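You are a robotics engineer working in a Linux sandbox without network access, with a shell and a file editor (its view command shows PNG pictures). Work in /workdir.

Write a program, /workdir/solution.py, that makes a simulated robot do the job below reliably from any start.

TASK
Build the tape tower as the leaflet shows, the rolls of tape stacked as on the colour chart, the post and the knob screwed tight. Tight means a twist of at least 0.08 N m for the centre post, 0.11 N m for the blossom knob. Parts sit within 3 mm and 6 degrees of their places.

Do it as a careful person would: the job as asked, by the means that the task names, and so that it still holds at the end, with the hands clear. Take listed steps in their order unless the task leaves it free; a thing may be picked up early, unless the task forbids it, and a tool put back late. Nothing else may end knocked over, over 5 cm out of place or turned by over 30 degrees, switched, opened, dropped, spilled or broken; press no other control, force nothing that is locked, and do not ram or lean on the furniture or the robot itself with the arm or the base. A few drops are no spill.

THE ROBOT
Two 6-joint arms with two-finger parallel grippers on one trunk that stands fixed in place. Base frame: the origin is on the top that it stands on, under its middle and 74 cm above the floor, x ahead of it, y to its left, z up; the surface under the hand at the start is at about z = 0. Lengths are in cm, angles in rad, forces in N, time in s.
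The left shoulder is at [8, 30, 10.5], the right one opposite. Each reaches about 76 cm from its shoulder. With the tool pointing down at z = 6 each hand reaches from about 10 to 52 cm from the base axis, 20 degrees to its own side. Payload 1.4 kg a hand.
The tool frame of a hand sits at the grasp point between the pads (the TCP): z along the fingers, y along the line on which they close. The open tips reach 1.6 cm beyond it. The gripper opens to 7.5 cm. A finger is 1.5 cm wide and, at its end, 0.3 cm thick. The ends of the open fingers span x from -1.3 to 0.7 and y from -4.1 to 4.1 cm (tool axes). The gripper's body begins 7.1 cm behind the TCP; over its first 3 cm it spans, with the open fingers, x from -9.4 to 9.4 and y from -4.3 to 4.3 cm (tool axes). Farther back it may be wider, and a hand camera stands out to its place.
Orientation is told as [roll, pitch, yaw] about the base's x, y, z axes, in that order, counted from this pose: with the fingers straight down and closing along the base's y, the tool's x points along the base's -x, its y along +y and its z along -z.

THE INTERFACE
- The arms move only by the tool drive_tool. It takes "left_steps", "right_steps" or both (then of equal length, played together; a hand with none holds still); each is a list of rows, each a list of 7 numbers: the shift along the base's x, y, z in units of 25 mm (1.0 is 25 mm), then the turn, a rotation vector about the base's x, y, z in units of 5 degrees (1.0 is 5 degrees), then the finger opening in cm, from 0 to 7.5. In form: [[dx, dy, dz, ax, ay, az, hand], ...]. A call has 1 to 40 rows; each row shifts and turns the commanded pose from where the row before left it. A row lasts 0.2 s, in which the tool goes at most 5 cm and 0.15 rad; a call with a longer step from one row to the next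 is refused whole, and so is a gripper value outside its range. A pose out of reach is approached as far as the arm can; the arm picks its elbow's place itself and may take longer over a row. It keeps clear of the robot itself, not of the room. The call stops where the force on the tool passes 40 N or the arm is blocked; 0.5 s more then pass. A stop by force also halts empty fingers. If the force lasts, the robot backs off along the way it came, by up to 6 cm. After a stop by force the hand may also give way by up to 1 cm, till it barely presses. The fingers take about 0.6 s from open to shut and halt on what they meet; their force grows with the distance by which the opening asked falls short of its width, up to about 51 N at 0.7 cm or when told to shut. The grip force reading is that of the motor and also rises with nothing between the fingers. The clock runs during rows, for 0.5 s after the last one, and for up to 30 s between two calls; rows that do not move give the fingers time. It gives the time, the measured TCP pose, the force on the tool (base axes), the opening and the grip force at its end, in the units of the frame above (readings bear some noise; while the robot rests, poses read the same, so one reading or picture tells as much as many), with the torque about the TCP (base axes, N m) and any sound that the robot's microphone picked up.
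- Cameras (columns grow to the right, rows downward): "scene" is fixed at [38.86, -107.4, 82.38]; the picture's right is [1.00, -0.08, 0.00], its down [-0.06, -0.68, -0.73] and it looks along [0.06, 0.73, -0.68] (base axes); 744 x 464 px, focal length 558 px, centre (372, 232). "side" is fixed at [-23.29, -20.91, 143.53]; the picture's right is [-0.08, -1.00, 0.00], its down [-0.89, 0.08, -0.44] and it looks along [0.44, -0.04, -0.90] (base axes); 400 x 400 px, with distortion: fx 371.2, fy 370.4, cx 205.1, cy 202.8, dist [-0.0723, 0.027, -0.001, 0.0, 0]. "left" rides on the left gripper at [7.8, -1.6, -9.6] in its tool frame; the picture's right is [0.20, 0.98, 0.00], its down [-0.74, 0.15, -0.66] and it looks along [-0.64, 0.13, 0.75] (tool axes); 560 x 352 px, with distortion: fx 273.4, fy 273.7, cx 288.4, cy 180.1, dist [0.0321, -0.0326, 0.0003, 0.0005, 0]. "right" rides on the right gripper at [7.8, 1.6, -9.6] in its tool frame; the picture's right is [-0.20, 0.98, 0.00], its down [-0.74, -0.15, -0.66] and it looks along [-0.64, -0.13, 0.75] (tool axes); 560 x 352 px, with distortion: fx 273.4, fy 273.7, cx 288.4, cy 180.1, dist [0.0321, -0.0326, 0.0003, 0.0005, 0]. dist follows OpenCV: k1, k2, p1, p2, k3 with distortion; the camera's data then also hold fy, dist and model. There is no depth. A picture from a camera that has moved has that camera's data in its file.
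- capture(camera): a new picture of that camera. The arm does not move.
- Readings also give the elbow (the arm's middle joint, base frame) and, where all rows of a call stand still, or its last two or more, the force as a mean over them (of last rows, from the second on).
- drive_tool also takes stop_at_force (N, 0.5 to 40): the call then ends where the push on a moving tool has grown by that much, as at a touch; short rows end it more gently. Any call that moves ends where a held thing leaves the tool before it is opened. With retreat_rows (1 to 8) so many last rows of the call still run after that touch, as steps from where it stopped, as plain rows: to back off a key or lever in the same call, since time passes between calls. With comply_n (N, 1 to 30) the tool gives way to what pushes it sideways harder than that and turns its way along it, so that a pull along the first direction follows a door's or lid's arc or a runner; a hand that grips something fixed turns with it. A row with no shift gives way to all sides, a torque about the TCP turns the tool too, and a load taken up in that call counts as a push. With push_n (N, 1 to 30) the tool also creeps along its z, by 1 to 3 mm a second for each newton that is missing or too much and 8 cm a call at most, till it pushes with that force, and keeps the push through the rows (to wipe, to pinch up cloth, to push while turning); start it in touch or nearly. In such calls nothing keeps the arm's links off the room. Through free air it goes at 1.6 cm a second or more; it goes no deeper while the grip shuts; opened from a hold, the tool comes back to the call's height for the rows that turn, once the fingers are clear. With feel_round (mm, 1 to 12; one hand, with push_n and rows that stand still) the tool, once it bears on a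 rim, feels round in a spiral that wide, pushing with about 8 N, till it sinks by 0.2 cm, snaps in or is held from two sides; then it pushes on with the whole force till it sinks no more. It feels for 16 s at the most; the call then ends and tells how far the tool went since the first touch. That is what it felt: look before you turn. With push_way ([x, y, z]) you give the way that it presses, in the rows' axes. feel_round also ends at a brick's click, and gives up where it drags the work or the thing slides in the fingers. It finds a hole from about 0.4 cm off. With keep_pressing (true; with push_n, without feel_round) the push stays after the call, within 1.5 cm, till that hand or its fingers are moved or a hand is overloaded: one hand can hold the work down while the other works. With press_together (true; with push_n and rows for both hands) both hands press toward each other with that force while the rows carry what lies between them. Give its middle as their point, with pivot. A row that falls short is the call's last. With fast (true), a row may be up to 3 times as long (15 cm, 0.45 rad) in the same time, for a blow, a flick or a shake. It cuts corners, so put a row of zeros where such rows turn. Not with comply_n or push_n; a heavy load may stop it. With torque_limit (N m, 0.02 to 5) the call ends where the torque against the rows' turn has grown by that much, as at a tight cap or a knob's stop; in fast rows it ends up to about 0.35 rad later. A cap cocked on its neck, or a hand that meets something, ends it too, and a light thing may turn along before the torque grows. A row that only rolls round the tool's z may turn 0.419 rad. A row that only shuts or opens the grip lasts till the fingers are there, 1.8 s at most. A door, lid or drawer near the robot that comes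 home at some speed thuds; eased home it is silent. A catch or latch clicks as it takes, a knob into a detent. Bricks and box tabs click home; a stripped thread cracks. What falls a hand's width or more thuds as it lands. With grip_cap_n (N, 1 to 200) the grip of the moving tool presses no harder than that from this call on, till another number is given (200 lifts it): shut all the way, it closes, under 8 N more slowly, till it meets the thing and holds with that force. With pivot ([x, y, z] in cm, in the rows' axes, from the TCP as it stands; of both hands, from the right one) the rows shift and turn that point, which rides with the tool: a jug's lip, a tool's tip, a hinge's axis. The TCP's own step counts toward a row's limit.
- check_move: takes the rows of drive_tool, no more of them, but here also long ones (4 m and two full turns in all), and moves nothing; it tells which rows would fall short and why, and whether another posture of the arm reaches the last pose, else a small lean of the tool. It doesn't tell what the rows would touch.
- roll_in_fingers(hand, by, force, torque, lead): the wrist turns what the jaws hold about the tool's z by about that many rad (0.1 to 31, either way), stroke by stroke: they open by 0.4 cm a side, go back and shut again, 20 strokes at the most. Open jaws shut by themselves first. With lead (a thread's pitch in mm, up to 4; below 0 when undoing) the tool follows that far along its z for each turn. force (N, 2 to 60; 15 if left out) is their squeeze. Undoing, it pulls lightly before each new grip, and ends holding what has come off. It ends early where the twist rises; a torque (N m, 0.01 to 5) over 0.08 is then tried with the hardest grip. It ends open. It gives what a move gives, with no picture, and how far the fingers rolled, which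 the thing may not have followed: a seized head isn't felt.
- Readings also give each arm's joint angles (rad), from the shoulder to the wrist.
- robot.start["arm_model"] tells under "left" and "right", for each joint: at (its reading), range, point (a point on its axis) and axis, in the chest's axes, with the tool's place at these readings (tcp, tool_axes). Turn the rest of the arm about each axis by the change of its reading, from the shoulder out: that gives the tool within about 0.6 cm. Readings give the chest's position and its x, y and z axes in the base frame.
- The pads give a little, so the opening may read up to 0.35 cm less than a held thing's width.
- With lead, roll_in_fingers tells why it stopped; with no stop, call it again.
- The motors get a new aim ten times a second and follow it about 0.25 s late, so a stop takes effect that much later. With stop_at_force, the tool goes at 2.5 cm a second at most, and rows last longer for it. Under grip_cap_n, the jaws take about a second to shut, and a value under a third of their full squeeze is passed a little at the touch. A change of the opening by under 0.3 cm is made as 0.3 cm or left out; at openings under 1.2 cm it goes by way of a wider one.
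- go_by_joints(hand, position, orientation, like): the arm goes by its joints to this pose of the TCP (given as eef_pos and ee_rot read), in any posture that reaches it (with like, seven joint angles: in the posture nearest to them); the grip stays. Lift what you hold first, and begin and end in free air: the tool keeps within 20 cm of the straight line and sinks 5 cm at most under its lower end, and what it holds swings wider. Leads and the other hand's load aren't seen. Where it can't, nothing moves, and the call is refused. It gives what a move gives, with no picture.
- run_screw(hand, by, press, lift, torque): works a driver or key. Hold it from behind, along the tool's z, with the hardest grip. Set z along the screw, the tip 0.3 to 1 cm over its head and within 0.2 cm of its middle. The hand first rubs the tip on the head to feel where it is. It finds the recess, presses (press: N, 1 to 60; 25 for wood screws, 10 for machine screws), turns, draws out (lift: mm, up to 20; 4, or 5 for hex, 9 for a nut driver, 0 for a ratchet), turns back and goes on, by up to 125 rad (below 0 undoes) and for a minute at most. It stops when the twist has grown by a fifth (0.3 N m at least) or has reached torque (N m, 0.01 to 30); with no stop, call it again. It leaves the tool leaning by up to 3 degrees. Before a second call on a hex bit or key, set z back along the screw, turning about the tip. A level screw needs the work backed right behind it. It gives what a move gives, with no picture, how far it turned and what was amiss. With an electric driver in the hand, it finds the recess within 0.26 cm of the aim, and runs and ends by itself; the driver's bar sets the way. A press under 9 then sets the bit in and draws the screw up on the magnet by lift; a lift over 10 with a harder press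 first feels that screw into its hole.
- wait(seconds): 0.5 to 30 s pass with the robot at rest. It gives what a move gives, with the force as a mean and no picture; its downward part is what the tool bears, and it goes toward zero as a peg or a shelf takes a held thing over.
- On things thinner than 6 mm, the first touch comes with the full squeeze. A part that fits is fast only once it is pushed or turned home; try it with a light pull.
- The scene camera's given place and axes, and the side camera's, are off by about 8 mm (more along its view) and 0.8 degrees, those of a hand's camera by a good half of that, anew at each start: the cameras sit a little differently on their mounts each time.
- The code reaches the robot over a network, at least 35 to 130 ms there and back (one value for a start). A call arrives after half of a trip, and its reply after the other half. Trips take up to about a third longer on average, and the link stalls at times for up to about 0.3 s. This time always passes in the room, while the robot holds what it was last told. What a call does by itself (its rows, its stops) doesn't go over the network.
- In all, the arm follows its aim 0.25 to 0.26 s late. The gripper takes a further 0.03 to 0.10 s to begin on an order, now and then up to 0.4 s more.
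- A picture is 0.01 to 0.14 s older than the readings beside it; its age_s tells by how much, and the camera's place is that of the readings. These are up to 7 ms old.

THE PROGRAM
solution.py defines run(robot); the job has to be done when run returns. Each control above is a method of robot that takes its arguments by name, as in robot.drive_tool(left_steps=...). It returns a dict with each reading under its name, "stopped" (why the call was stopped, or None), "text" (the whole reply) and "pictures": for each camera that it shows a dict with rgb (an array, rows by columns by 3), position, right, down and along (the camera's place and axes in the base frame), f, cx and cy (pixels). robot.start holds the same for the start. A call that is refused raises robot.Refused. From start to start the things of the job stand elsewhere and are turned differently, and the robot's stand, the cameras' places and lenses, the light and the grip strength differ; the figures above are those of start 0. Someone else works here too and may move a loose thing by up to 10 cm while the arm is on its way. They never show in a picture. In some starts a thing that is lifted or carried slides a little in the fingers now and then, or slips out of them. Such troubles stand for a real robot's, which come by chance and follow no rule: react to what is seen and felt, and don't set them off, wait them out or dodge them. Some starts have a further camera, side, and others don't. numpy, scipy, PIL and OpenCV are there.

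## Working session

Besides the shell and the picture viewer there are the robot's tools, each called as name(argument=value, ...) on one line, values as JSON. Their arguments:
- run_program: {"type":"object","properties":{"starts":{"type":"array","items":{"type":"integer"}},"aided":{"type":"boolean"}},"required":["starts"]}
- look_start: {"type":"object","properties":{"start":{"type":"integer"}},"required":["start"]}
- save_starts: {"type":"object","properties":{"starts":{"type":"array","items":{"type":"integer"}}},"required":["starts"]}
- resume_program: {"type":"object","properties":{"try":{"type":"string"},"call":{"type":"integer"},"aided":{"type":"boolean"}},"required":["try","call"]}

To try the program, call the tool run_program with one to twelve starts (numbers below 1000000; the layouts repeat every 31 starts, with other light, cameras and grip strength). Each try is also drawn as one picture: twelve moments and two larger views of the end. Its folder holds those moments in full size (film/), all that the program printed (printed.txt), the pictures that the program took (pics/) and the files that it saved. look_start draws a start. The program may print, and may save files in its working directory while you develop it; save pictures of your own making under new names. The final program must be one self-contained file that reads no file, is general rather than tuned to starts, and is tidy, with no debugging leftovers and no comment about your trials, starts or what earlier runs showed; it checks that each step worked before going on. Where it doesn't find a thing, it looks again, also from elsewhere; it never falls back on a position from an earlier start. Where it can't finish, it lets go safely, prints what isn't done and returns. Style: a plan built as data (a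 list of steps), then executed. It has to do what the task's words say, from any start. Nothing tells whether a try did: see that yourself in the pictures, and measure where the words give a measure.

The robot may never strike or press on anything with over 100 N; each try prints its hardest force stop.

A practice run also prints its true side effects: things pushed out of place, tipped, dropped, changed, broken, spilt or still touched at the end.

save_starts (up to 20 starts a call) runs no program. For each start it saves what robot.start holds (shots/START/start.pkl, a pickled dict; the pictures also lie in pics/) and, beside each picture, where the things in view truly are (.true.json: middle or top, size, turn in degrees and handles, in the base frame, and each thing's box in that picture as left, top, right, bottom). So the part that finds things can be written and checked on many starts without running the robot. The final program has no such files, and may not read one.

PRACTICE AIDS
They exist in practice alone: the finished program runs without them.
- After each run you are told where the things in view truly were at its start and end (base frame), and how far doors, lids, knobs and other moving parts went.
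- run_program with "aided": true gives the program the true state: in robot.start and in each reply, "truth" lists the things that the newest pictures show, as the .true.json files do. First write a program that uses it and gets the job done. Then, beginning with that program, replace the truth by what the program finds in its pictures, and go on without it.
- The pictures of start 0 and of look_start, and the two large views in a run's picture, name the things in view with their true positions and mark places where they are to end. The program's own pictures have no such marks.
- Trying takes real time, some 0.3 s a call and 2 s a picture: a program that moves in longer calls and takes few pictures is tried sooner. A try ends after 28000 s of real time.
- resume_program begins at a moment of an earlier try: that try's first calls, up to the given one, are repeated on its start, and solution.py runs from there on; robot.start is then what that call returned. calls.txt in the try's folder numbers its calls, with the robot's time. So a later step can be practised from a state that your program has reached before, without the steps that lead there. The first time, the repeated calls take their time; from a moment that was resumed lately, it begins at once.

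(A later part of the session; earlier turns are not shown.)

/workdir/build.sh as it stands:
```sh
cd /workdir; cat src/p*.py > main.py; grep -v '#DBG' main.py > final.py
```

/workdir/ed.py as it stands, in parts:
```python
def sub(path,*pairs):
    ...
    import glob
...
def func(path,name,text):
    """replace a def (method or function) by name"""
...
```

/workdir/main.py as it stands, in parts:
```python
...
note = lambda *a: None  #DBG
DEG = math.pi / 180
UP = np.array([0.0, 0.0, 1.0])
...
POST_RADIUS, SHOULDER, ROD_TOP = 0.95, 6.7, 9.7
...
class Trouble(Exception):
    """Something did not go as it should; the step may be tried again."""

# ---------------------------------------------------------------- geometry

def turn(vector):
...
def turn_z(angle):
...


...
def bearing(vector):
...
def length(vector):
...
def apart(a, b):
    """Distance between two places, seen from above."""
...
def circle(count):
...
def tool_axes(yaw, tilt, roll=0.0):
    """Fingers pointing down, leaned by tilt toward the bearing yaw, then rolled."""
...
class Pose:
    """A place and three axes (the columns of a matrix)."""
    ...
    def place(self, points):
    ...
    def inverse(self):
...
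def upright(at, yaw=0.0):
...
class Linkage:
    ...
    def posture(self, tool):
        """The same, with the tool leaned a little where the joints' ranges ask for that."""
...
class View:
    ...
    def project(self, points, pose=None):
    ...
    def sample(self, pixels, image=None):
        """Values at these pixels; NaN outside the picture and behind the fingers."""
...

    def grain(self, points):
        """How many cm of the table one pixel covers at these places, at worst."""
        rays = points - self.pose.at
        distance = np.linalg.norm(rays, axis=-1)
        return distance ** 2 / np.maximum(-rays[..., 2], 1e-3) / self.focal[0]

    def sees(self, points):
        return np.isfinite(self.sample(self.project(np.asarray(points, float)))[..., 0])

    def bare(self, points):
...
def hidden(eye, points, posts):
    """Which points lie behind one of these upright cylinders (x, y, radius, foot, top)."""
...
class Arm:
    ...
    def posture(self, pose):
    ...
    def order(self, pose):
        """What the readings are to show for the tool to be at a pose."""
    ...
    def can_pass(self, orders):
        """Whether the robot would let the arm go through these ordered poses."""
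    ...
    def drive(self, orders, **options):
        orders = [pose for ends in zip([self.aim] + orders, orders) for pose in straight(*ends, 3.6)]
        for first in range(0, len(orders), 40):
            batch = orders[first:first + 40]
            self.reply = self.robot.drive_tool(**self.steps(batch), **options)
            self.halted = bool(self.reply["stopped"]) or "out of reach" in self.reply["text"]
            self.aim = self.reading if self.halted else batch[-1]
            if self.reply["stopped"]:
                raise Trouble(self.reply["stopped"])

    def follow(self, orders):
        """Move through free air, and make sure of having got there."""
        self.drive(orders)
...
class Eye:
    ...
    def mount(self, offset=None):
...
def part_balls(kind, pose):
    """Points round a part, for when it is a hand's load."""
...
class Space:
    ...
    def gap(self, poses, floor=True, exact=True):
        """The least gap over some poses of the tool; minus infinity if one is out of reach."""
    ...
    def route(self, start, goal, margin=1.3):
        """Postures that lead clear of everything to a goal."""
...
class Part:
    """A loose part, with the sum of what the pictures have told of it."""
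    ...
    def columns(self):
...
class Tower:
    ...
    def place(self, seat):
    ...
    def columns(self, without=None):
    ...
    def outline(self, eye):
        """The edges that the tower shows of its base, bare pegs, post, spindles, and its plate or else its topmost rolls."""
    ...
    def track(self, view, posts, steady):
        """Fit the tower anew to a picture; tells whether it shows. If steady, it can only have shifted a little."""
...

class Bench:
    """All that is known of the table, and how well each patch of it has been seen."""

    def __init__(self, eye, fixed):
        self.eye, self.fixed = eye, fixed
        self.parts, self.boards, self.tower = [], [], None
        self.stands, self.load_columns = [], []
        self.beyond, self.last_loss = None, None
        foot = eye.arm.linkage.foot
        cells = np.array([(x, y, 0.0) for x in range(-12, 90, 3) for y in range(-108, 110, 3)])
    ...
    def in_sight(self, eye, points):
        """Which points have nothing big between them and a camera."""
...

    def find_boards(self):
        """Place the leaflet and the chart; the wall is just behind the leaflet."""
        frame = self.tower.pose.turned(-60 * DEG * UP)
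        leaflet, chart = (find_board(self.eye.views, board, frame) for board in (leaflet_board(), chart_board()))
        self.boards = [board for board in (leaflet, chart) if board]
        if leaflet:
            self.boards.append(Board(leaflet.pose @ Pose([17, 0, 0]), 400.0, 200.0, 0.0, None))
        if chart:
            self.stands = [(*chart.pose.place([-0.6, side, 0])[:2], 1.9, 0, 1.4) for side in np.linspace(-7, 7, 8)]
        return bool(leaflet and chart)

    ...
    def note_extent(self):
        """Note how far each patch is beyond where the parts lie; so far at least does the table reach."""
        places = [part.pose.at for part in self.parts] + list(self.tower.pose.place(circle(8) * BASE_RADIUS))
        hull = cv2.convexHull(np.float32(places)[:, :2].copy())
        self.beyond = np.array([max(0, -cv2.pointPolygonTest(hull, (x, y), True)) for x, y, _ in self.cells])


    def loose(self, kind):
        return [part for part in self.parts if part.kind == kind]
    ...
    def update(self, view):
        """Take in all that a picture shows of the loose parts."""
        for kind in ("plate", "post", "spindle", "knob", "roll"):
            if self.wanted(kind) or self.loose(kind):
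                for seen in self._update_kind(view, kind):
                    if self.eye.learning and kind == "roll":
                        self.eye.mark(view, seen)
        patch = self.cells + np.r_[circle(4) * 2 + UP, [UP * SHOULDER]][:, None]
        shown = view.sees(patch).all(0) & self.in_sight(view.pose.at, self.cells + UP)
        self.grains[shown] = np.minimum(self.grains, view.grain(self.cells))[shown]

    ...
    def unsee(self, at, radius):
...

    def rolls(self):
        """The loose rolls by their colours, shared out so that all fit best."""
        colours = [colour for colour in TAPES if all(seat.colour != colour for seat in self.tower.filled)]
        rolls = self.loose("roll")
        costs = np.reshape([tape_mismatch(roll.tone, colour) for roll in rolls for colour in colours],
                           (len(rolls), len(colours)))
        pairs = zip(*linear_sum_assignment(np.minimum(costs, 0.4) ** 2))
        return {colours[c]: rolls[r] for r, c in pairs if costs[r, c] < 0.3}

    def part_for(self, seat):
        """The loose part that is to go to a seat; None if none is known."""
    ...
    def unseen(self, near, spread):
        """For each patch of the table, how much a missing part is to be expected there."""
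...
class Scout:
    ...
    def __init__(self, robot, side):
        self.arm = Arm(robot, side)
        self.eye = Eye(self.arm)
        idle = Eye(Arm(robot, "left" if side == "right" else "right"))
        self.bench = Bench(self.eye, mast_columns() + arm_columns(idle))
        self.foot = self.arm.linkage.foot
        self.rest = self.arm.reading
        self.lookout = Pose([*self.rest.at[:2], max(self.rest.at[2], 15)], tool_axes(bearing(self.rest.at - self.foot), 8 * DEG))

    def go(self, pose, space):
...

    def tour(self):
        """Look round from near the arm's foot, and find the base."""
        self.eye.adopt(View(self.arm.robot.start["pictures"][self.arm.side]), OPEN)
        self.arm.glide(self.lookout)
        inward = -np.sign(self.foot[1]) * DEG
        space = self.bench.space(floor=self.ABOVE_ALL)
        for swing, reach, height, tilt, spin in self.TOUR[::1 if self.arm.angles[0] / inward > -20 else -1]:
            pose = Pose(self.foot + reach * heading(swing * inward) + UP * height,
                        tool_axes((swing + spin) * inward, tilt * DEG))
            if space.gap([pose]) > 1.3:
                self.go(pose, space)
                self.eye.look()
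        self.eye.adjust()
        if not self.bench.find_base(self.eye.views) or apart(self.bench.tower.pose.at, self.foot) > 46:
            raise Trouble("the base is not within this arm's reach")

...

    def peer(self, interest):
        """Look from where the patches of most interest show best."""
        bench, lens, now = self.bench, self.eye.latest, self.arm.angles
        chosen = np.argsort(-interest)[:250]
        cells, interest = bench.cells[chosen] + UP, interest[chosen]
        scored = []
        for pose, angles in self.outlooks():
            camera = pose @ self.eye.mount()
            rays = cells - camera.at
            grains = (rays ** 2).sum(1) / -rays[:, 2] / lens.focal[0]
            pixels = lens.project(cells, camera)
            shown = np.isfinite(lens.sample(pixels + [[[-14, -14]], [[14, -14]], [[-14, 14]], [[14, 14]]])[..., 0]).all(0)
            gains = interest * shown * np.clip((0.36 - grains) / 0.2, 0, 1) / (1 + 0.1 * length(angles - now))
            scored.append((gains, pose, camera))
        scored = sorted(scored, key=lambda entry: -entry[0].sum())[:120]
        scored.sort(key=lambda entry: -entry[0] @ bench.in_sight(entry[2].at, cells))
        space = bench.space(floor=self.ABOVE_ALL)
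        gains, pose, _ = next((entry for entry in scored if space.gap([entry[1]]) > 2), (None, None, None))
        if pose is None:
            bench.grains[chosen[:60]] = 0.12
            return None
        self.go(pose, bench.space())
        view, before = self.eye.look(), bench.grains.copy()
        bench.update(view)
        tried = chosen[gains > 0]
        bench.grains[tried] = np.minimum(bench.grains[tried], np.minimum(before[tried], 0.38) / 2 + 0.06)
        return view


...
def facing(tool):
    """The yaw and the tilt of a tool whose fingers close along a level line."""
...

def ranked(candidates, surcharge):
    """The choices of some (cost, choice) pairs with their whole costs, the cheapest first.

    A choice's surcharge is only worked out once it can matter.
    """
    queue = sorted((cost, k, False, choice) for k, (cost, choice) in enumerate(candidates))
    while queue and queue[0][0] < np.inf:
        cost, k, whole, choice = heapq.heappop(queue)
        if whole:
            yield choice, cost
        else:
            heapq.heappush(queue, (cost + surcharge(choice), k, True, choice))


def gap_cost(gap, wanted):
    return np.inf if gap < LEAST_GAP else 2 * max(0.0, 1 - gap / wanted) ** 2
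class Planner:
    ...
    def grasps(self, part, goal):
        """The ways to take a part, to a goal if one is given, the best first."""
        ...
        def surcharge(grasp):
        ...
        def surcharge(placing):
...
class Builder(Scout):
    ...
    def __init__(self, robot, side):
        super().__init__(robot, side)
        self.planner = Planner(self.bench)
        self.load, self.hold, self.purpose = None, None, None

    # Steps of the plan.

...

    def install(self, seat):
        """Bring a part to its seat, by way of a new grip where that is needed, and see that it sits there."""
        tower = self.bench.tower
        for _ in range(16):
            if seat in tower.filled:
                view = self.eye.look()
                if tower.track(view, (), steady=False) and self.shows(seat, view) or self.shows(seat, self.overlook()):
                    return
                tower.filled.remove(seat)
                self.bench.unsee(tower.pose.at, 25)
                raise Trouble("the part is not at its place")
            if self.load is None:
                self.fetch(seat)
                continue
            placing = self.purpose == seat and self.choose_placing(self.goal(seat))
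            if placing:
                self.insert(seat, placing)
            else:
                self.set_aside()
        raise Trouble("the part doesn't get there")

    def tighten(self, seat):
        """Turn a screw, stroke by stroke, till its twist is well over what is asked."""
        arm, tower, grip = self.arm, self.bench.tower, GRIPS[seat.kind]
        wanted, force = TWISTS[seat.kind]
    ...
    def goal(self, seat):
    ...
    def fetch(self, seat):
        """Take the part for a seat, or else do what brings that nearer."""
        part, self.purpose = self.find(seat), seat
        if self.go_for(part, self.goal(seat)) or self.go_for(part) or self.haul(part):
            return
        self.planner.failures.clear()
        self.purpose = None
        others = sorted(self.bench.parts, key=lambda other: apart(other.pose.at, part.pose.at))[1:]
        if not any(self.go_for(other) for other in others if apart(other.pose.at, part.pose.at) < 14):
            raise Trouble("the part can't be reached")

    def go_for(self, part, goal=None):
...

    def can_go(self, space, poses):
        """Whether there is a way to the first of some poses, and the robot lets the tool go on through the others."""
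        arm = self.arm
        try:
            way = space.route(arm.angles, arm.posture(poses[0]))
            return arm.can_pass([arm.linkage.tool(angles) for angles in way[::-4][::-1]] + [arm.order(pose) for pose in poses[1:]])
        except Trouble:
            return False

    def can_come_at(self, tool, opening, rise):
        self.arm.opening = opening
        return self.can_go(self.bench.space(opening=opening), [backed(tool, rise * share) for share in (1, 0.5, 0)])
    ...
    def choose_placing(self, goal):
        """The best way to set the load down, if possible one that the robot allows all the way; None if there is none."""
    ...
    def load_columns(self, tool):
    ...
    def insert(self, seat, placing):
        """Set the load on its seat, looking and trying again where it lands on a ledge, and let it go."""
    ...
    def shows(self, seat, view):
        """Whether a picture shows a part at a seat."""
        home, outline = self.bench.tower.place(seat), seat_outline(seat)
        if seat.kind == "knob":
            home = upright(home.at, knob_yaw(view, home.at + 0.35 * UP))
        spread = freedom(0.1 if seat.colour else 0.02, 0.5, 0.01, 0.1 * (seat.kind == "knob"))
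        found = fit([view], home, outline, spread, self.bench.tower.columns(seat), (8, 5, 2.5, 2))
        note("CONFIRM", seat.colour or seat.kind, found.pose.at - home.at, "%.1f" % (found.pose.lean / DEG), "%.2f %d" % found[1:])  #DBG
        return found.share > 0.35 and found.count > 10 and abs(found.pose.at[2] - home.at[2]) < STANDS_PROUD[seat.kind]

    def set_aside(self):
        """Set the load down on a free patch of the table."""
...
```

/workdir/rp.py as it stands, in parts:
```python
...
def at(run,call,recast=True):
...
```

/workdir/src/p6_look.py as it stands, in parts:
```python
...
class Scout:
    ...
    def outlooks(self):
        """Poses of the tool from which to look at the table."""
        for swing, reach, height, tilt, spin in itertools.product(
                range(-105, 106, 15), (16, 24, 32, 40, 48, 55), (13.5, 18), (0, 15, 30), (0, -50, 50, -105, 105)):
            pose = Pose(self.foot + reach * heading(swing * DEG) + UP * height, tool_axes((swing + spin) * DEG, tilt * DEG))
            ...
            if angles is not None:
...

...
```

```bash
cd /workdir; export OMP_NUM_THREADS=1 OPENBLAS_NUM_THREADS=1; cat > /tmp/e.py <<'E'
from ed import *
sub('p3','''            if self.reply["stopped"]:
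                raise Trouble(self.reply["stopped"])
''','''            if self.reply["stopped"]:
                raise Trouble(self.reply["stopped"])
            if self.halted:
                return
''')
# ranked moves to the base part
RANKED='''def ranked(candidates, surcharge):
    """The choices of some (cost, choice) pairs with their whole costs, the cheapest first.

    A choice's surcharge is only worked out once it can matter.
    """
    queue = sorted((cost, k, False, choice) for k, (cost, choice) in enumerate(candidates))
    while queue and queue[0][0] < np.inf:
        cost, k, whole, choice = heapq.heappop(queue)
        if whole:
            yield choice, cost
        else:
            heapq.heappush(queue, (cost + surcharge(choice), k, True, choice))


'''
sub('p7',RANKED,'')
sub('p1','''# ---------------------------------------------------------------- geometry
''',RANKED+'''# ---------------------------------------------------------------- geometry
''')
func('p8','can_go','')
sub('p6','''    def tour(self):
''','''    def can_go(self, space, poses):
        """Whether there is a way to the first of some poses, and the robot lets the tool go on through the others."""
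        arm = self.arm
        try:
            way = space.route(arm.angles, arm.posture(poses[0]))
            return arm.can_pass([arm.linkage.tool(angles) for angles in way[::-4][::-1]] + [arm.order(pose) for pose in poses[1:]])
        except Trouble:
            return False

    def tour(self):
''','''        self.rest = self.arm.reading
''','''        self.rest = self.arm.reading
        self.dice = np.random.default_rng(0)
''')
func('p6','peer','''
    def peer(self, interest):
        """Look from about where the patches of most interest show best."""
        bench, lens, now = self.bench, self.eye.latest, self.arm.angles
        chosen = np.argsort(-interest)[:250]
        cells, space = bench.cells[chosen], bench.space(floor=self.ABOVE_ALL)

        def gains(pose, angles):
            camera = pose @ self.eye.mount()
            fineness = np.clip((0.36 - lens.grain(cells, camera)) / 0.2, 0, 1)
            ease = self.dice.uniform(0.8, 1) / (1 + 0.1 * length(angles - now))
            return interest[chosen] * lens.sees(cells + PATCH, camera).all(0) * fineness * ease

        def loss(outlook):
            pose, gain = outlook
            return gain @ ~bench.patches_in_sight((pose @ self.eye.mount()).at, cells) if space.gap([pose]) > 2 else np.inf

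        outlooks = [(pose, gains(pose, angles)) for pose, angles in self.outlooks()]
        best = itertools.islice(ranked([(-outlook[1].sum(), outlook) for outlook in outlooks], loss), 40)
        pose, gain = next((outlook for outlook, _ in best if self.can_go(bench.space(), outlook[:1])), (None, None))
        if pose is None:
            bench.discount(chosen[:60])
            return
        self.go(pose, bench.space())
        bench.discount(chosen[gain > 0])
        bench.update(self.eye.look())
''')
sub('p2','''    def grain(self, points):
        """How many cm of the table one pixel covers at these places, at worst."""
        rays = points - self.pose.at
''','''    def grain(self, points, pose=None):
        """How many cm of the table one pixel covers at these places, at worst."""
        rays = points - (pose or self.pose).at
''','''    def sees(self, points):
        return np.isfinite(self.sample(self.project(np.asarray(points, float)))[..., 0])
''','''    def sees(self, points, pose=None):
        return np.isfinite(self.sample(self.project(np.asarray(points, float), pose))[..., 0])
''')
sub('p5','''        patch = self.cells + np.r_[circle(4) * 2 + UP, [UP * SHOULDER]][:, None]
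        shown = view.sees(patch).all(0) & self.in_sight(view.pose.at, self.cells + UP)
''','''        shown = view.sees(self.cells + PATCH).all(0) & self.patches_in_sight(view.pose.at, self.cells)
''','''    def find_boards(self):
''','''    def patches_in_sight(self, eye, cells):
        return self.in_sight(eye, (cells + PATCH[:4] / [2, 2, 1]).reshape(-1, 3)).reshape(4, -1).all(0)

    def find_boards(self):
''','''class Bench:
''','''# The points round the middle of a patch of the table that have to show for a part on it to be found.
PATCH = np.r_[circle(4) * 2.2 + UP, circle(4) * 1.8 + UP * SHOULDER][:, None]


class Bench:
''','''    def rolls(self):
''','''    def discount(self, indices):
        """Expect less of patches that were looked for, whether they showed or not."""
        self.grains[indices] = np.minimum(self.grains[indices], np.minimum(self.grains[indices], 0.4) * 0.7 + 0.04)

    def rolls(self):
''','''for x, y, _ in self.cells])


''','''for x, y, _ in self.cells])

''')
func('p8','install','''
    def install(self, seat):
        """Bring a part to its seat, by way of a new grip where that is needed, and see that it sits there."""
        tower = self.bench.tower
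        if self.doubted == seat and self.load is None and self.bench.part_for(seat) is None:
            tower.filled.append(seat)
        for _ in range(24):
            if seat in tower.filled:
                if any(self.shows(seat, view) for view in self.tower_views(seat)):
                    return
                tower.filled.remove(seat)
                self.doubted = seat
                self.bench.unsee(tower.pose.at, 25)
                print("A part that was set on the tower doesn't show there.")
            if self.load is None:
                self.fetch(seat)
                continue
            placing = self.purpose == seat and self.choose_placing(self.goal(seat))
            if placing:
                self.insert(seat, placing)
            else:
                self.set_aside()
        raise Trouble("the part doesn't get there")
''')
func('p8','overlook','''
    def overlooks(self, axes=None, seat=None):
        """Pictures of the tower from up to three places beside it, where the hand and its load hide little of it.

        If possible the tool has these axes, and this seat shows.
        """
        tower, lens, space = self.bench.tower, self.eye.latest, self.space()
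        outward = bearing(tower.pose.at - self.foot)

        def shown(tool):
            camera = tool @ self.eye.mount()
            points = tower.pose.place(tower.outline(tower.pose.inverse().place(camera.at)).points)
            count = (lens.sees(points, camera) & ~hidden(camera.at, points, self.load_columns(tool))).sum()
            if seat:
                points = part_balls(seat.kind, tower.place(seat))[:, :3]
                count *= 0.05 + (lens.sees(points, camera) & ~hidden(camera.at, points, tower.columns(seat))).mean()
            return count * (2 if tool.axes is axes else 1)

        turns = [tool_axes(outward + spin * DEG, tilt * DEG) for spin in (-25, 0, 25) for tilt in (10, 22)] + [axes]
        tools = [Pose(tower.pose.at + turn_z(outward) @ [-back, side, height], each) for each in turns if each is not None
                 for back, side, height in itertools.product((2, 6, 10), (-13, -8, 8, 13), (16, 20))]
        visited = []
        for tool in sorted((tool for tool in tools if space.gap([tool]) > 2), key=shown, reverse=True):
            if len(visited) < 3 and all(apart(tool.at, at) > 8 for at in visited) and self.can_go(space, [tool]):
                visited.append(tool.at)
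                self.go(tool, space)
                view = self.eye.look()
                if tower.track(view, self.load_columns(self.eye.tool(view)), steady=False):
                    note("overlook", tower.pose.at, "%.1f" % (tower.pose.yaw / DEG), "%.2f %d" % tower.last)  #DBG
                    yield view

    def overlook(self, axes=None):
        view = next(self.overlooks(axes), None)
        if view is None:
            raise Trouble("the tower is nowhere to be seen")
        return view

    def tower_views(self, seat):
        """Pictures in which the tower shows: first from where the hand is, then from places that face a seat."""
        view = self.eye.look()
        if self.bench.tower.track(view, (), steady=False):
            yield view
        yield from self.overlooks(seat=seat)
''')
sub('p8','''        self.load, self.hold, self.purpose = None, None, None
''','''        self.load, self.hold, self.purpose = None, None, None
        self.doubted = None
''','''apart(other.pose.at, part.pose.at) < 14):
            raise''','''apart(other.pose.at, part.pose.at) < 14):
            self.bench.parts.remove(part)
            raise''','return found.share > 0.35 and found.count > 10 and abs','return found.share > 0.3 and found.count > 10 and abs')
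E
PYTHONPATH=/workdir:$PYTHONPATH python3 /tmp/e.py; sh build.sh; cat > t50.py <<'E'
import rp,rig,sys,time; from main import *
B=rp.at(sys.argv[1],int(sys.argv[2])); b=B.bench; B.dice=np.random.default_rng(0)
print([(p.kind,p.pose.at.round(1)[:2].tolist()) for p in b.parts if p.kind!='roll'])
b.unsee(b.tower.pose.at,100); T=np.array([float(sys.argv[3]),float(sys.argv[4]),0]); part=Part('spindle',upright(T))
class Stop(Exception): pass
def go(pose,space): B.at=pose
B.go=go; B.can_go=lambda *a:True
def look():
    import copy
    v=copy.copy(B.eye.latest); v.pose=B.at@B.eye.mount(); return v
B.eye.look=look
def update(view):
    shown=view.sees(b.cells+PATCH).all(0)&b.patches_in_sight(view.pose.at,b.cells)
    b.grains[shown]=np.minimum(b.grains,view.grain(b.cells))[shown]
    pts=part_balls('spindle',part.pose)[:,:3]
    print(B.at.at.round(),'%d cells'%shown.sum(),'target %.2f %.2f grain %.2f'%(view.sees(pts).mean(),b.in_sight(view.pose.at,pts+.1*UP).mean(),view.grain(T)))
b.update=update
t=time.time()
for spread in np.geomspace(11,80,24): B.peer(b.unseen(b.tower.pose.at,spread))
print(time.time()-t)
space=b.space()
for g in itertools.islice(B.planner.grasps(part,None),3): print(np.array(facing(g.tool))/DEG,g.opening)
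E
python3 t50.py 40.43 200 1.7 -8.9
```

```text
[('plate', [59.7, -29.8]), ('spindle', [18.6, -3.9]), ('spindle', [25.1, -11.0]), ('knob', [17.6, -12.3])]
[ 23. -13.  18.] 206 cells target 0.00 1.00 grain 0.10
[18. -9. 18.] 172 cells target 0.00 1.00 grain 0.09
[ 37. -38.  18.] 188 cells target 0.00 1.00 grain 0.28
[34. -2. 18.] 140 cells target 0.00 1.00 grain 0.17
[ 6. -6. 18.] 142 cells target 0.00 1.00 grain 0.09
[ 29. -24.  18.] 285 cells target 0.00 1.00 grain 0.15
[ 46. -30.  18.] 286 cells target 0.00 1.00 grain 0.33
[ 41. -10.  18.] 173 cells target 0.00 1.00 grain 0.21
[22. -2. 18.] 114 cells target 0.00 1.00 grain 0.12
[ 46. -30.  18.] 144 cells target 0.00 1.00 grain 0.32
[ 29. -36.  18.] 199 cells target 0.00 1.00 grain 0.22
[ 54. -30.  18.] 102 cells target 0.00 1.00 grain 0.41
[  6. -14.  18.] 126 cells target 0.75 1.00 grain 0.13
[ 52. -42.  18.] 124 cells target 0.00 1.00 grain 0.47
[14.  1. 18.] 132 cells target 0.00 1.00 grain 0.14
[ 29. -36.  18.] 370 cells target 0.00 1.00 grain 0.21
[14.  1. 18.] 111 cells target 0.00 1.00 grain 0.10
[ 48. -54.  18.] 142 cells target 0.00 1.00 grain 0.53
[16.  9. 18.] 76 cells target 0.00 1.00 grain 0.11
[ 29. -53.  18.] 206 cells target 0.00 1.00 grain 0.33
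[ 52. -42.  18.] 124 cells target 0.00 1.00 grain 0.47
[ 6. 10. 18.] 53 cells target 0.00 1.00 grain 0.13
[ 27. -18.  18.] 248 cells target 0.00 1.00 grain 0.12
[ 34. -58.  18.] 187 cells target 0.00 1.00 grain 0.44
13.657891273498535
[-243.45   25.  ] 5.2
[-258.45   25.  ] 5.2
[86.55 30.  ] 5.2
```

```bash
cd /workdir; export OMP_NUM_THREADS=1 OPENBLAS_NUM_THREADS=1; cat >> t50.py <<'E'
k=[np.argmin(np.linalg.norm(b.cells-c,axis=1)) for c in ([3,-9,0],[0,-9,0],[3,-12,0],[0,-12,0])]
print(b.grains[k], b.beyond[k], b.unseen(b.tower.pose.at,80)[k], np.sort(b.unseen(b.tower.pose.at,80))[::-1][[0,10,50,100,250]])
lens=B.eye.latest; sp=b.space(floor=B.ABOVE_ALL)
for pose,a in B.outlooks():
    cam=pose@B.eye.mount(); s=lens.sees(b.cells[k]+PATCH,cam).all(0)&b.patches_in_sight(cam.at,b.cells[k])
    if s[:2].any() and sp.gap([pose])>0.5: print(pose.at.round(),(np.array(facing(pose))/DEG).round(),s*1,lens.grain(b.cells[k[0]],cam).round(2),sp.gap([pose]).round(1))
import matplotlib; matplotlib.use('Agg'); import matplotlib.pyplot as P
P.figure(figsize=(7,5)); P.scatter(b.cells[:,1],b.cells[:,0],c=b.grains,s=40,marker='s',vmin=.08,vmax=.6); P.colorbar(); P.plot(T[1],T[0],'r*'); P.axis('equal'); P.gca().invert_xaxis(); P.savefig('v/a.png',dpi=80)
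E
python3 t50.py 40.43 200 1.7 -8.9 | tail -n +30 | head -60
```

```text
[0.6 0.6 0.6 0.6] [12.59 15.41 13.62 16.44] [0.5  0.38 0.47 0.35] [0.96 0.85 0.38 0.15 0.06]
[ 30. -30.  14.] [-255.    0.] [1 1 1 0] 0.34 1.7
[ 37. -22.  14.] [-240.    0.] [1 1 0 0] 0.36 1.7
[ 34. -14.  14.] [-225.    0.] [0 1 1 1] 0.3 1.7
[ 17. -19.  14.] [-265.   15.] [1 1 1 1] 0.18 1.6
[ 17. -19.  14.] [-265.   30.] [1 1 1 1] 0.2 1.6
[ 14. -16.  14.] [-250.   15.] [1 1 1 1] 0.16 1.6
[ 14. -16.  14.] [-250.   30.] [1 1 1 1] 0.18 1.6
[18. -9. 14.] [-250.    0.] [1 0 1 0] 0.14 1.7
[18. -9. 14.] [-250.   15.] [1 1 0 0] 0.15 1.6
[ 10. -15.  14.] [75. 15.] [1 1 0 0] 0.12 1.6
[ 10. -15.  14.] [-235.   15.] [1 0 0 1] 0.14 1.6
[ 10. -15.  14.] [-235.   30.] [1 1 1 1] 0.15 1.6
[12. -7. 14.] [-235.    0.] [1 1 1 1] 0.12 1.7
[12. -7. 14.] [-235.   15.] [1 1 0 0] 0.12 1.6
[14.  1. 14.] [-30.   0.] [1 0 1 0] 0.13 1.7
[  6. -14.  14.] [90. 15.] [0 1 1 1] 0.12 1.6
[  6. -14.  14.] [-220.   15.] [0 1 1 1] 0.12 1.6
[  6. -14.  14.] [-220.   30.] [1 1 1 1] 0.13 1.6
[ 6. -6. 14.] [-220.   15.] [0 1 0 0] 0.1 1.6
[  2. -15.  14.] [-255.   15.] [1 0 1 1] 0.12 1.6
[  2. -15.  14.] [55. 15.] [1 1 1 1] 0.12 1.6
[  2. -15.  14.] [-205.   15.] [1 0 1 1] 0.11 1.6
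[  2. -15.  14.] [55. 30.] [1 0 0 0] 0.13 1.6
[  2. -15.  14.] [-205.   30.] [0 1 0 1] 0.11 1.6Traceback (most recent call last):
  File "/workdir/t50.py", line 29, in <module>
    import matplotlib; matplotlib.use('Agg'); import matplotlib.pyplot as P
    ^^^^^^^^^^^^^^^^^
ModuleNotFoundError: No module named 'matplotlib'
```

```bash
cd /workdir; export OMP_NUM_THREADS=1 OPENBLAS_NUM_THREADS=1; sed -i 's/(13.5, 18), (0, 15, 30), (0, -50/(14.2, 18), (0, 15, 30), (0, -50/' src/p6_look.py; sh build.sh; sed -i '/^k=\[np/,$d' t50.py; python3 t50.py 40.43 200 1.7 -8.9 | grep -vn "target 0.00"
```

```text
1:[('plate', [59.7, -29.8]), ('spindle', [18.6, -3.9]), ('spindle', [25.1, -11.0]), ('knob', [17.6, -12.3])]
13:[  6. -14.  14.] 106 cells target 0.84 1.00 grain 0.10
19:[  2. -15.  14.] 97 cells target 1.00 1.00 grain 0.12
23:[ 10. -15.  14.] 128 cells target 0.60 1.00 grain 0.15
26:10.871229648590088
27:[-243.45   25.  ] 5.2
28:[-258.45   25.  ] 5.2
29:[86.55 30.  ] 5.2
```

```bash
cd /workdir; cat > /tmp/e.py <<'E'
from ed import *
sub('p8','''        if self.doubted == seat and self.load is None and self.bench.part_for(seat) is None:
''','''        if seat == self.doubted and not (seat in tower.filled or self.load or self.bench.part_for(seat)):
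''','''                print("A part that was set on the tower doesn't show there.")
''','''                note("DOUBT")  #DBG
''')
E
PYTHONPATH=/workdir:$PYTHONPATH python3 /tmp/e.py; sh build.sh; cat stub.py; cp stub.py solution.py; python3 -m pyflakes main.py 2>&1 | head
```

```text
import sys; sys.path.insert(0,"/workdir")
from xd import run as _r
def run(robot): _r(robot)
python3.13: No module named pyflakes
```

run_program(starts=[43,53,54,56,58,59,60,61])

```text
start 43: the program ran to its end; ended at 1137 s after 1037 calls; force stops 0; side effects: none; picture: runs/041_start43/film.png
truly, at the start (base frame, cm): wooden spindle middle [23.7, -11.3, 3.8], turned 135.0 degrees; wooden spindle middle [17.2, -4.0, 3.8], turned -123.0 degrees; wooden spindle middle [1.7, -8.9, 3.8], turned -88.0 degrees; red tape roll middle [20.1, -19.7, 0.8], turned 120.0 degrees; orange tape roll middle [41.9, -35.9, 0.8], turned -37.0 degrees; yellow tape roll middle [41.6, -11.0, 0.8], turned -22.0 degrees; white tape roll middle [64.8, -49.6, 0.8], turned -68.0 degrees; blue tape roll middle [39.8, -43.7, 0.8], turned -165.0 degrees; teal tape roll middle [30.4, -37.2, 0.8], turned 161.0 degrees; green tape roll middle [48.7, -15.7, 0.8], turned 41.0 degrees; grey tape roll middle [32.6, 2.4, 0.8], turned 115.0 degrees; black tape roll middle [8.0, 10.5, 0.8], turned -21.0 degrees; brown tape roll middle [33.5, -48.0, 0.8], turned 168.0 degrees; purple tape roll middle [13.9, 3.2, 0.8], turned -60.0 degrees; pink tape roll middle [67.7, -41.2, 0.8], turned -166.0 degrees; pink top plate middle [59.1, -29.6, 1.0], turned 127.0 degrees
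truly, at the end (base frame, cm): wooden spindle middle [33.3, -17.3, 5.8], turned 129.0 degrees; wooden spindle middle [39.3, -23.2, 5.8], turned -180.0 degrees; wooden spindle middle [31.2, -25.3, 5.8], turned 171.0 degrees; red tape roll middle [33.3, -17.3, 2.8], turned 155.0 degrees; orange tape roll middle [33.2, -17.3, 4.3], turned 26.0 degrees; yellow tape roll middle [33.4, -17.3, 5.8], turned 20.0 degrees; white tape roll middle [33.3, -17.1, 7.3], turned 1.0 degrees; blue tape roll middle [39.3, -23.1, 2.8], turned -134.0 degrees; teal tape roll middle [39.3, -23.1, 4.3], turned -172.0 degrees; green tape roll middle [39.1, -23.3, 5.8], turned 35.0 degrees; grey tape roll middle [39.2, -23.3, 7.3], turned 77.0 degrees; black tape roll middle [31.3, -25.3, 2.8], turned -95.0 degrees; brown tape roll middle [31.2, -25.2, 4.3], turned -135.0 degrees; purple tape roll middle [31.3, -25.1, 5.8], turned -110.0 degrees; pink tape roll middle [31.1, -25.2, 7.3], turned -132.0 degrees; pink top plate middle [34.3, -20.7, 9.7], turned -166.0 degrees
The tape tower is built.

start 53: the program ran to its end; ended at 1236 s after 913 calls; force stops 0; side effects: none; picture: runs/041_start53/film.png
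truly, at the start (base frame, cm): wooden spindle middle [27.2, -34.0, 3.8], turned -141.0 degrees; wooden spindle middle [31.2, -10.5, 3.8], turned -99.0 degrees; wooden spindle middle [29.6, -4.1, 3.8], turned 2.0 degrees; red tape roll middle [22.3, -24.8, 0.8], turned -103.0 degrees; orange tape roll middle [53.1, -14.8, 0.8], turned 27.0 degrees; yellow tape roll middle [27.9, -17.6, 0.8], turned 113.0 degrees; white tape roll middle [58.0, -50.5, 0.8], turned -13.0 degrees; blue tape roll middle [50.8, -37.5, 0.8], turned 142.0 degrees; teal tape roll middle [17.0, 9.6, 0.8], turned -23.0 degrees; green tape roll middle [62.1, -31.0, 0.8], turned 149.0 degrees; grey tape roll middle [13.3, 1.6, 0.8], turned -17.0 degrees; black tape roll middle [28.1, 2.4, 0.8], turned -135.0 degrees; brown tape roll middle [65.5, -20.0, 0.8], turned -47.0 degrees; purple tape roll middle [23.1, -8.1, 0.8], turned -178.0 degrees; pink tape roll middle [44.3, -40.5, 0.8], turned 81.0 degrees; pink top plate middle [68.6, -44.6, 1.0], turned 137.0 degrees
truly, at the end (base frame, cm): wooden spindle middle [40.5, -17.2, 5.8], turned -80.0 degrees; wooden spindle middle [46.3, -23.2, 5.8], turned -128.0 degrees; wooden spindle middle [40.5, -39.1, 1.3], turned 92.0 degrees; red tape roll middle [22.3, -24.8, 0.8], turned -103.0 degrees; orange tape roll middle [53.1, -14.8, 0.8], turned 27.0 degrees; yellow tape roll middle [27.9, -17.6, 0.8], turned 113.0 degrees; white tape roll middle [58.0, -50.5, 0.8], turned -13.0 degrees; blue tape roll middle [50.8, -37.5, 0.8], turned 142.0 degrees; teal tape roll middle [17.0, 9.6, 0.8], turned -23.0 degrees; green tape roll middle [62.1, -31.0, 0.8], turned 149.0 degrees; grey tape roll middle [13.3, 1.6, 0.8], turned -17.0 degrees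; black tape roll middle [28.1, 2.4, 0.8], turned -135.0 degrees; brown tape roll middle [65.5, -20.0, 0.8], turned -47.0 degrees; purple tape roll middle [23.1, -8.1, 0.8], turned -178.0 degrees; pink tape roll middle [44.9, -41.3, 0.8], turned 82.0 degrees; pink top plate middle [68.6, -44.6, 1.0], turned 137.0 degrees
Trouble while trying to set a spindle on the front peg: the part is nowhere to be seen
Trouble while trying to set a spindle on the front peg: the part is nowhere to be seen
Trouble while trying to set a spindle on the front peg: the part can't be reached
Trouble while trying to set a spindle on the front peg: the part is nowhere to be seen
Trouble while trying to set a spindle on the front peg: the part can't be reached
Trouble while trying to set a spindle on the front peg: the part is nowhere to be seen
Not done: set a spindle on the front peg
Not done: stack the red roll at the back left
Not done: stack the orange roll at the back left
Not done: stack the yellow roll at the back left
Not done: stack the white roll at the back left
Not done: stack the blue roll at the back right
Not done: stack the teal roll at the back right
Not done: stack the green roll at the back right
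Not done: stack the grey roll at the back right
Not done: stack the black roll at the front
Not done: stack the brown roll at the front
Not done: stack the purple roll at the front
Not done: stack the pink roll at the front
Not done: put the top plate on
Not done: set the blossom knob on the post
Not done: screw the blossom knob tight
Not done: take the hand clear

start 54: the program ran to its end; ended at 1126 s after 1010 calls; force stops 0; side effects: none; picture: runs/041_start54/film.png
truly, at the start (base frame, cm): wooden spindle middle [48.1, 33.9, 3.8], turned -149.0 degrees; wooden spindle middle [45.0, 4.3, 3.8], turned 167.0 degrees; wooden spindle middle [39.3, 47.5, 3.8], turned 45.0 degrees; red tape roll middle [48.4, 47.6, 0.8], turned 76.0 degrees; orange tape roll middle [11.5, -4.4, 0.8], turned -127.0 degrees; yellow tape roll middle [28.5, 29.2, 0.8], turned 180.0 degrees; white tape roll middle [6.1, -9.5, 0.8], turned -134.0 degrees; blue tape roll middle [21.9, 8.7, 0.8], turned 147.0 degrees; teal tape roll middle [57.3, 27.0, 0.8], turned 50.0 degrees; green tape roll middle [1.4, 13.7, 0.8], turned 79.0 degrees; grey tape roll middle [59.2, 17.1, 0.8], turned 68.0 degrees; black tape roll middle [36.3, 39.6, 0.8], turned 7.0 degrees; brown tape roll middle [7.7, 6.8, 0.8], turned -28.0 degrees; purple tape roll middle [37.9, -2.2, 0.8], turned -137.0 degrees; pink tape roll middle [17.0, 13.0, 0.8], turned 114.0 degrees; pink top plate middle [26.2, -12.4, 1.0], turned 147.0 degrees
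truly, at the end (base frame, cm): wooden spindle middle [33.4, 10.3, 5.8], turned 156.0 degrees; wooden spindle middle [31.2, 18.3, 5.8], turned 161.0 degrees; wooden spindle middle [39.3, 16.1, 5.8], turned -4.0 degrees; red tape roll middle [39.4, 16.0, 2.8], turned 32.0 degrees; orange tape roll middle [39.3, 15.9, 4.3], turned -70.0 degrees; yellow tape roll middle [39.2, 15.9, 5.8], turned 159.0 degrees; white tape roll middle [39.4, 16.0, 7.3], turned -53.0 degrees; blue tape roll middle [33.4, 10.2, 2.8], turned 134.0 degrees; teal tape roll middle [33.3, 10.3, 4.3], turned -10.0 degrees; green tape roll middle [33.2, 10.3, 5.8], turned 102.0 degrees; grey tape roll middle [33.2, 10.2, 7.3], turned 60.0 degrees; black tape roll middle [31.2, 18.2, 2.8], turned -34.0 degrees; brown tape roll middle [31.2, 18.1, 4.3], turned -13.0 degrees; purple tape roll middle [31.0, 18.2, 5.8], turned -117.0 degrees; pink tape roll middle [31.2, 18.3, 7.3], turned 145.0 degrees; pink top plate middle [33.8, 15.7, 9.7], turned -135.0 degrees
The tape tower is built.

start 56: the program ran to its end; ended at 1219 s after 1118 calls; force stops 0; side effects: none; picture: runs/041_start56/film.png
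truly, at the start (base frame, cm): wooden spindle middle [31.9, 12.9, 3.8], turned -47.0 degrees; wooden spindle middle [23.4, -17.3, 3.8], turned -114.0 degrees; wooden spindle middle [52.0, -15.8, 3.8], turned 119.0 degrees; red tape roll middle [27.0, -10.0, 0.8], turned 148.0 degrees; orange tape roll middle [30.4, -15.8, 0.8], turned 127.0 degrees; yellow tape roll middle [14.4, -11.0, 0.8], turned -15.0 degrees; white tape roll middle [45.2, -6.4, 0.8], turned 87.0 degrees; blue tape roll middle [60.7, -18.0, 0.8], turned 132.0 degrees; teal tape roll middle [13.7, -0.1, 0.8], turned 60.0 degrees; green tape roll middle [68.2, -51.6, 0.8], turned 17.0 degrees; grey tape roll middle [24.6, -28.9, 0.8], turned 157.0 degrees; black tape roll middle [40.7, 0.1, 0.8], turned 92.0 degrees; brown tape roll middle [41.1, -37.9, 0.8], turned 36.0 degrees; purple tape roll middle [36.5, -9.1, 0.8], turned -87.0 degrees; pink tape roll middle [49.2, -55.9, 0.8], turned -27.0 degrees; pink top plate middle [68.0, -30.7, 1.0], turned 141.0 degrees
truly, at the end (base frame, cm): wooden spindle middle [46.4, -23.2, 5.8], turned -96.0 degrees; wooden spindle middle [38.3, -25.3, 5.8], turned -120.0 degrees; wooden spindle middle [40.5, -17.3, 5.8], turned -178.0 degrees; red tape roll middle [40.6, -17.2, 2.8], turned 155.0 degrees; orange tape roll middle [40.6, -17.2, 4.3], turned 148.0 degrees; yellow tape roll middle [40.4, -17.2, 5.8], turned -31.0 degrees; white tape roll middle [40.4, -17.4, 7.3], turned 106.0 degrees; blue tape roll middle [46.3, -23.3, 2.8], turned 115.0 degrees; teal tape roll middle [46.4, -23.3, 4.3], turned -6.0 degrees; green tape roll middle [46.4, -23.3, 5.8], turned 45.0 degrees; grey tape roll middle [46.4, -23.1, 7.3], turned 177.0 degrees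; black tape roll middle [38.4, -25.3, 2.8], turned 74.0 degrees; brown tape roll middle [38.4, -25.3, 4.3], turned 87.0 degrees; purple tape roll middle [38.4, -25.4, 5.8], turned -127.0 degrees; pink tape roll middle [38.4, -25.4, 7.3], turned 13.0 degrees; pink top plate middle [41.4, -20.8, 9.7], turned -165.0 degrees
The tape tower is built.

start 58: the program ran to its end; ended at 1200 s after 1101 calls; force stops 0; side effects: none; picture: runs/041_start58/film.png
truly, at the start (base frame, cm): wooden spindle middle [61.4, 41.1, 3.8], turned -115.0 degrees; wooden spindle middle [62.1, 33.2, 3.8], turned -3.0 degrees; wooden spindle middle [60.4, 25.1, 3.8], turned 37.0 degrees; red tape roll middle [65.1, 52.9, 0.8], turned -115.0 degrees; orange tape roll middle [35.9, 9.5, 0.8], turned 85.0 degrees; yellow tape roll middle [48.1, 33.8, 0.8], turned -168.0 degrees; white tape roll middle [26.5, 25.7, 0.8], turned 111.0 degrees; blue tape roll middle [20.5, 9.4, 0.8], turned 1.0 degrees; teal tape roll middle [34.9, 46.5, 0.8], turned -85.0 degrees; green tape roll middle [4.9, 9.9, 0.8], turned 156.0 degrees; grey tape roll middle [38.4, 39.0, 0.8], turned -146.0 degrees; black tape roll middle [71.5, 34.8, 0.8], turned 94.0 degrees; brown tape roll middle [18.8, -8.9, 0.8], turned -19.0 degrees; purple tape roll middle [74.3, 43.7, 0.8], turned 36.0 degrees; pink tape roll middle [51.5, 13.3, 0.8], turned -134.0 degrees; pink top plate middle [31.4, -12.3, 1.0], turned 151.0 degrees
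truly, at the end (base frame, cm): wooden spindle middle [46.3, 23.2, 5.8], turned -133.0 degrees; wooden spindle middle [40.4, 17.2, 5.8], turned -14.0 degrees; wooden spindle middle [38.2, 25.3, 5.8], turned 48.0 degrees; red tape roll middle [46.3, 23.2, 2.8], turned -146.0 degrees; orange tape roll middle [46.4, 23.2, 4.3], turned 110.0 degrees; yellow tape roll middle [46.4, 23.1, 5.8], turned 178.0 degrees; white tape roll middle [46.4, 23.2, 7.3], turned 113.0 degrees; blue tape roll middle [40.5, 17.1, 2.8], turned -10.0 degrees; teal tape roll middle [40.5, 17.1, 4.3], turned -164.0 degrees; green tape roll middle [40.5, 17.1, 5.8], turned 139.0 degrees; grey tape roll middle [40.5, 17.2, 7.3], turned 148.0 degrees; black tape roll middle [38.1, 25.3, 2.8], turned 81.0 degrees; brown tape roll middle [38.1, 25.3, 4.3], turned 30.0 degrees; purple tape roll middle [38.1, 25.2, 5.8], turned -2.0 degrees; pink tape roll middle [38.2, 25.1, 7.3], turned -137.0 degrees; pink top plate middle [40.8, 22.8, 9.7], turned -135.0 degrees
The tape tower is built.

start 59: the program ran to its end; ended at 1265 s after 1082 calls; force stops 0; side effects: none; picture: runs/041_start59/film.png
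truly, at the start (base frame, cm): wooden spindle middle [34.7, -9.5, 3.8], turned 50.0 degrees; wooden spindle middle [34.8, -0.5, 3.8], turned 55.0 degrees; wooden spindle middle [5.9, -15.3, 3.8], turned 41.0 degrees; red tape roll middle [54.0, -30.1, 0.8], turned 165.0 degrees; orange tape roll middle [43.8, -1.9, 0.8], turned -61.0 degrees; yellow tape roll middle [26.5, -3.0, 0.8], turned 118.0 degrees; white tape roll middle [42.8, -38.7, 0.8], turned 153.0 degrees; blue tape roll middle [75.7, -39.0, 0.8], turned 124.0 degrees; teal tape roll middle [20.6, -8.7, 0.8], turned 97.0 degrees; green tape roll middle [53.0, -42.6, 0.8], turned 144.0 degrees; grey tape roll middle [28.3, -15.5, 0.8], turned -145.0 degrees; black tape roll middle [12.0, -18.7, 0.8], turned -3.0 degrees; brown tape roll middle [60.1, -48.0, 0.8], turned -22.0 degrees; purple tape roll middle [34.6, -40.2, 0.8], turned 46.0 degrees; pink tape roll middle [22.4, -27.5, 0.8], turned 96.0 degrees; pink top plate middle [66.9, -27.3, 1.0], turned 135.0 degrees
truly, at the end (base frame, cm): wooden spindle middle [40.5, -17.3, 5.8], turned 63.0 degrees; wooden spindle middle [38.2, -25.3, 5.8], turned 19.0 degrees; wooden spindle middle [46.3, -23.2, 5.8], turned -6.0 degrees; red tape roll middle [40.5, -17.1, 2.8], turned -129.0 degrees; orange tape roll middle [40.6, -17.3, 4.3], turned -48.0 degrees; yellow tape roll middle [40.6, -17.2, 5.8], turned 115.0 degrees; white tape roll middle [40.6, -17.2, 7.3], turned -142.0 degrees; blue tape roll middle [46.3, -23.2, 2.8], turned 131.0 degrees; teal tape roll middle [46.3, -23.3, 4.3], turned 50.0 degrees; green tape roll middle [46.2, -23.3, 5.8], turned 169.0 degrees; grey tape roll middle [46.4, -23.3, 7.3], turned -168.0 degrees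; black tape roll middle [38.1, -25.3, 2.8], turned -117.0 degrees; brown tape roll middle [38.1, -25.3, 4.3], turned 5.0 degrees; purple tape roll middle [38.2, -25.2, 5.8], turned 90.0 degrees; pink tape roll middle [38.2, -25.2, 7.3], turned 125.0 degrees; pink top plate middle [41.4, -20.7, 9.7], turned -166.0 degrees
The tape tower is built.

start 60: the program ran to its end; ended at 1383 s after 1139 calls; force stops 0; side effects: none; picture: runs/041_start60/film.png
truly, at the start (base frame, cm): wooden spindle middle [38.0, -38.0, 3.8], turned 71.0 degrees; wooden spindle middle [47.9, -6.2, 3.8], turned -4.0 degrees; wooden spindle middle [22.7, 3.8, 3.8], turned 66.0 degrees; red tape roll middle [10.0, 0.8, 0.8], turned 164.0 degrees; orange tape roll middle [48.2, -32.4, 0.8], turned 137.0 degrees; yellow tape roll middle [27.9, 14.7, 0.8], turned 62.0 degrees; white tape roll middle [62.3, -33.3, 0.8], turned -130.0 degrees; blue tape roll middle [39.4, -53.5, 0.8], turned 91.0 degrees; teal tape roll middle [22.5, -11.4, 0.8], turned -162.0 degrees; green tape roll middle [52.6, -15.6, 0.8], turned -15.0 degrees; grey tape roll middle [34.1, 9.7, 0.8], turned -132.0 degrees; black tape roll middle [33.5, -1.8, 0.8], turned 162.0 degrees; brown tape roll middle [47.1, -58.4, 0.8], turned -134.0 degrees; purple tape roll middle [43.4, -41.9, 0.8], turned 103.0 degrees; pink tape roll middle [53.2, -43.6, 0.8], turned 147.0 degrees; pink top plate middle [75.6, -40.9, 1.0], turned 135.0 degrees
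truly, at the end (base frame, cm): wooden spindle middle [40.5, -17.3, 5.8], turned 136.0 degrees; wooden spindle middle [38.3, -25.3, 5.8], turned -23.0 degrees; wooden spindle middle [46.3, -23.2, 5.8], turned 10.0 degrees; red tape roll middle [40.5, -17.5, 2.8], turned -81.0 degrees; orange tape roll middle [40.6, -17.2, 4.3], turned -168.0 degrees; yellow tape roll middle [40.6, -17.2, 5.8], turned 47.0 degrees; white tape roll middle [40.7, -17.3, 7.3], turned -149.0 degrees; blue tape roll middle [46.5, -23.1, 2.8], turned 138.0 degrees; teal tape roll middle [46.5, -23.1, 4.3], turned 156.0 degrees; green tape roll middle [46.4, -23.2, 5.8], turned -4.0 degrees; grey tape roll middle [46.4, -23.1, 7.3], turned -179.0 degrees; black tape roll middle [38.4, -25.2, 2.8], turned 137.0 degrees; brown tape roll middle [38.2, -25.3, 4.3], turned -72.0 degrees; purple tape roll middle [38.3, -25.2, 5.8], turned 146.0 degrees; pink tape roll middle [38.4, -25.2, 7.3], turned 175.0 degrees; pink top plate middle [41.4, -20.8, 9.7], turned -166.0 degrees
Trouble while trying to look round with the right arm: the base is not within this arm's reach
Trouble while trying to look round with the left arm: the base is not within this arm's reach
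Trouble while trying to take the left arm back: stopped in row 7 (left hand): the arm was blocked; the commanded pose is now the measured one
Trouble while trying to stack the teal roll at the back right: the tower doesn't show
The tape tower is built.

start 61: the program ran to its end; ended at 1205 s after 1118 calls; force stops 0; side effects: none; picture: runs/041_start61/film.png
truly, at the start (base frame, cm): wooden spindle middle [35.3, -8.0, 3.8], turned 100.0 degrees; wooden spindle middle [15.0, -3.5, 3.8], turned -74.0 degrees; wooden spindle middle [21.3, -20.2, 3.8], turned 30.0 degrees; red tape roll middle [27.5, -29.5, 0.8], turned -170.0 degrees; orange tape roll middle [72.1, -46.4, 0.8], turned -15.0 degrees; yellow tape roll middle [23.1, -12.8, 0.8], turned 13.0 degrees; white tape roll middle [43.4, -5.9, 0.8], turned 147.0 degrees; blue tape roll middle [53.4, -38.4, 0.8], turned -9.0 degrees; teal tape roll middle [11.5, -18.1, 0.8], turned -3.0 degrees; green tape roll middle [29.8, -37.4, 0.8], turned -81.0 degrees; grey tape roll middle [30.1, 1.7, 0.8], turned -121.0 degrees; black tape roll middle [33.6, 7.7, 0.8], turned 164.0 degrees; brown tape roll middle [47.1, -43.7, 0.8], turned 108.0 degrees; purple tape roll middle [58.1, -20.7, 0.8], turned -109.0 degrees; pink tape roll middle [50.2, -9.8, 0.8], turned -149.0 degrees; pink top plate middle [63.0, -31.9, 1.0], turned 117.0 degrees
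truly, at the end (base frame, cm): wooden spindle middle [46.3, -23.2, 5.8], turned 68.0 degrees; wooden spindle middle [38.3, -25.3, 5.8], turned -134.0 degrees; wooden spindle middle [40.4, -17.3, 5.8], turned 62.0 degrees; red tape roll middle [40.5, -17.2, 2.8], turned -106.0 degrees; orange tape roll middle [40.5, -17.2, 4.3], turned 39.0 degrees; yellow tape roll middle [40.5, -17.3, 5.8], turned 18.0 degrees; white tape roll middle [40.5, -17.2, 7.3], turned 165.0 degrees; blue tape roll middle [46.3, -23.3, 2.8], turned 11.0 degrees; teal tape roll middle [46.3, -23.3, 4.3], turned -13.0 degrees; green tape roll middle [46.2, -23.2, 5.8], turned -54.0 degrees; grey tape roll middle [46.2, -23.2, 7.3], turned -134.0 degrees; black tape roll middle [38.3, -25.4, 2.8], turned 135.0 degrees; brown tape roll middle [38.3, -25.4, 4.3], turned 164.0 degrees; purple tape roll middle [38.2, -25.3, 5.8], turned -81.0 degrees; pink tape roll middle [38.2, -25.3, 7.3], turned -165.0 degrees; pink top plate middle [42.8, -22.3, 9.7], turned 75.0 degrees
Trouble while trying to put the top plate on: stopped in row 6 (right hand): the held thing left the tool; the commanded pose is now the measured one
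The tape tower is built.
```

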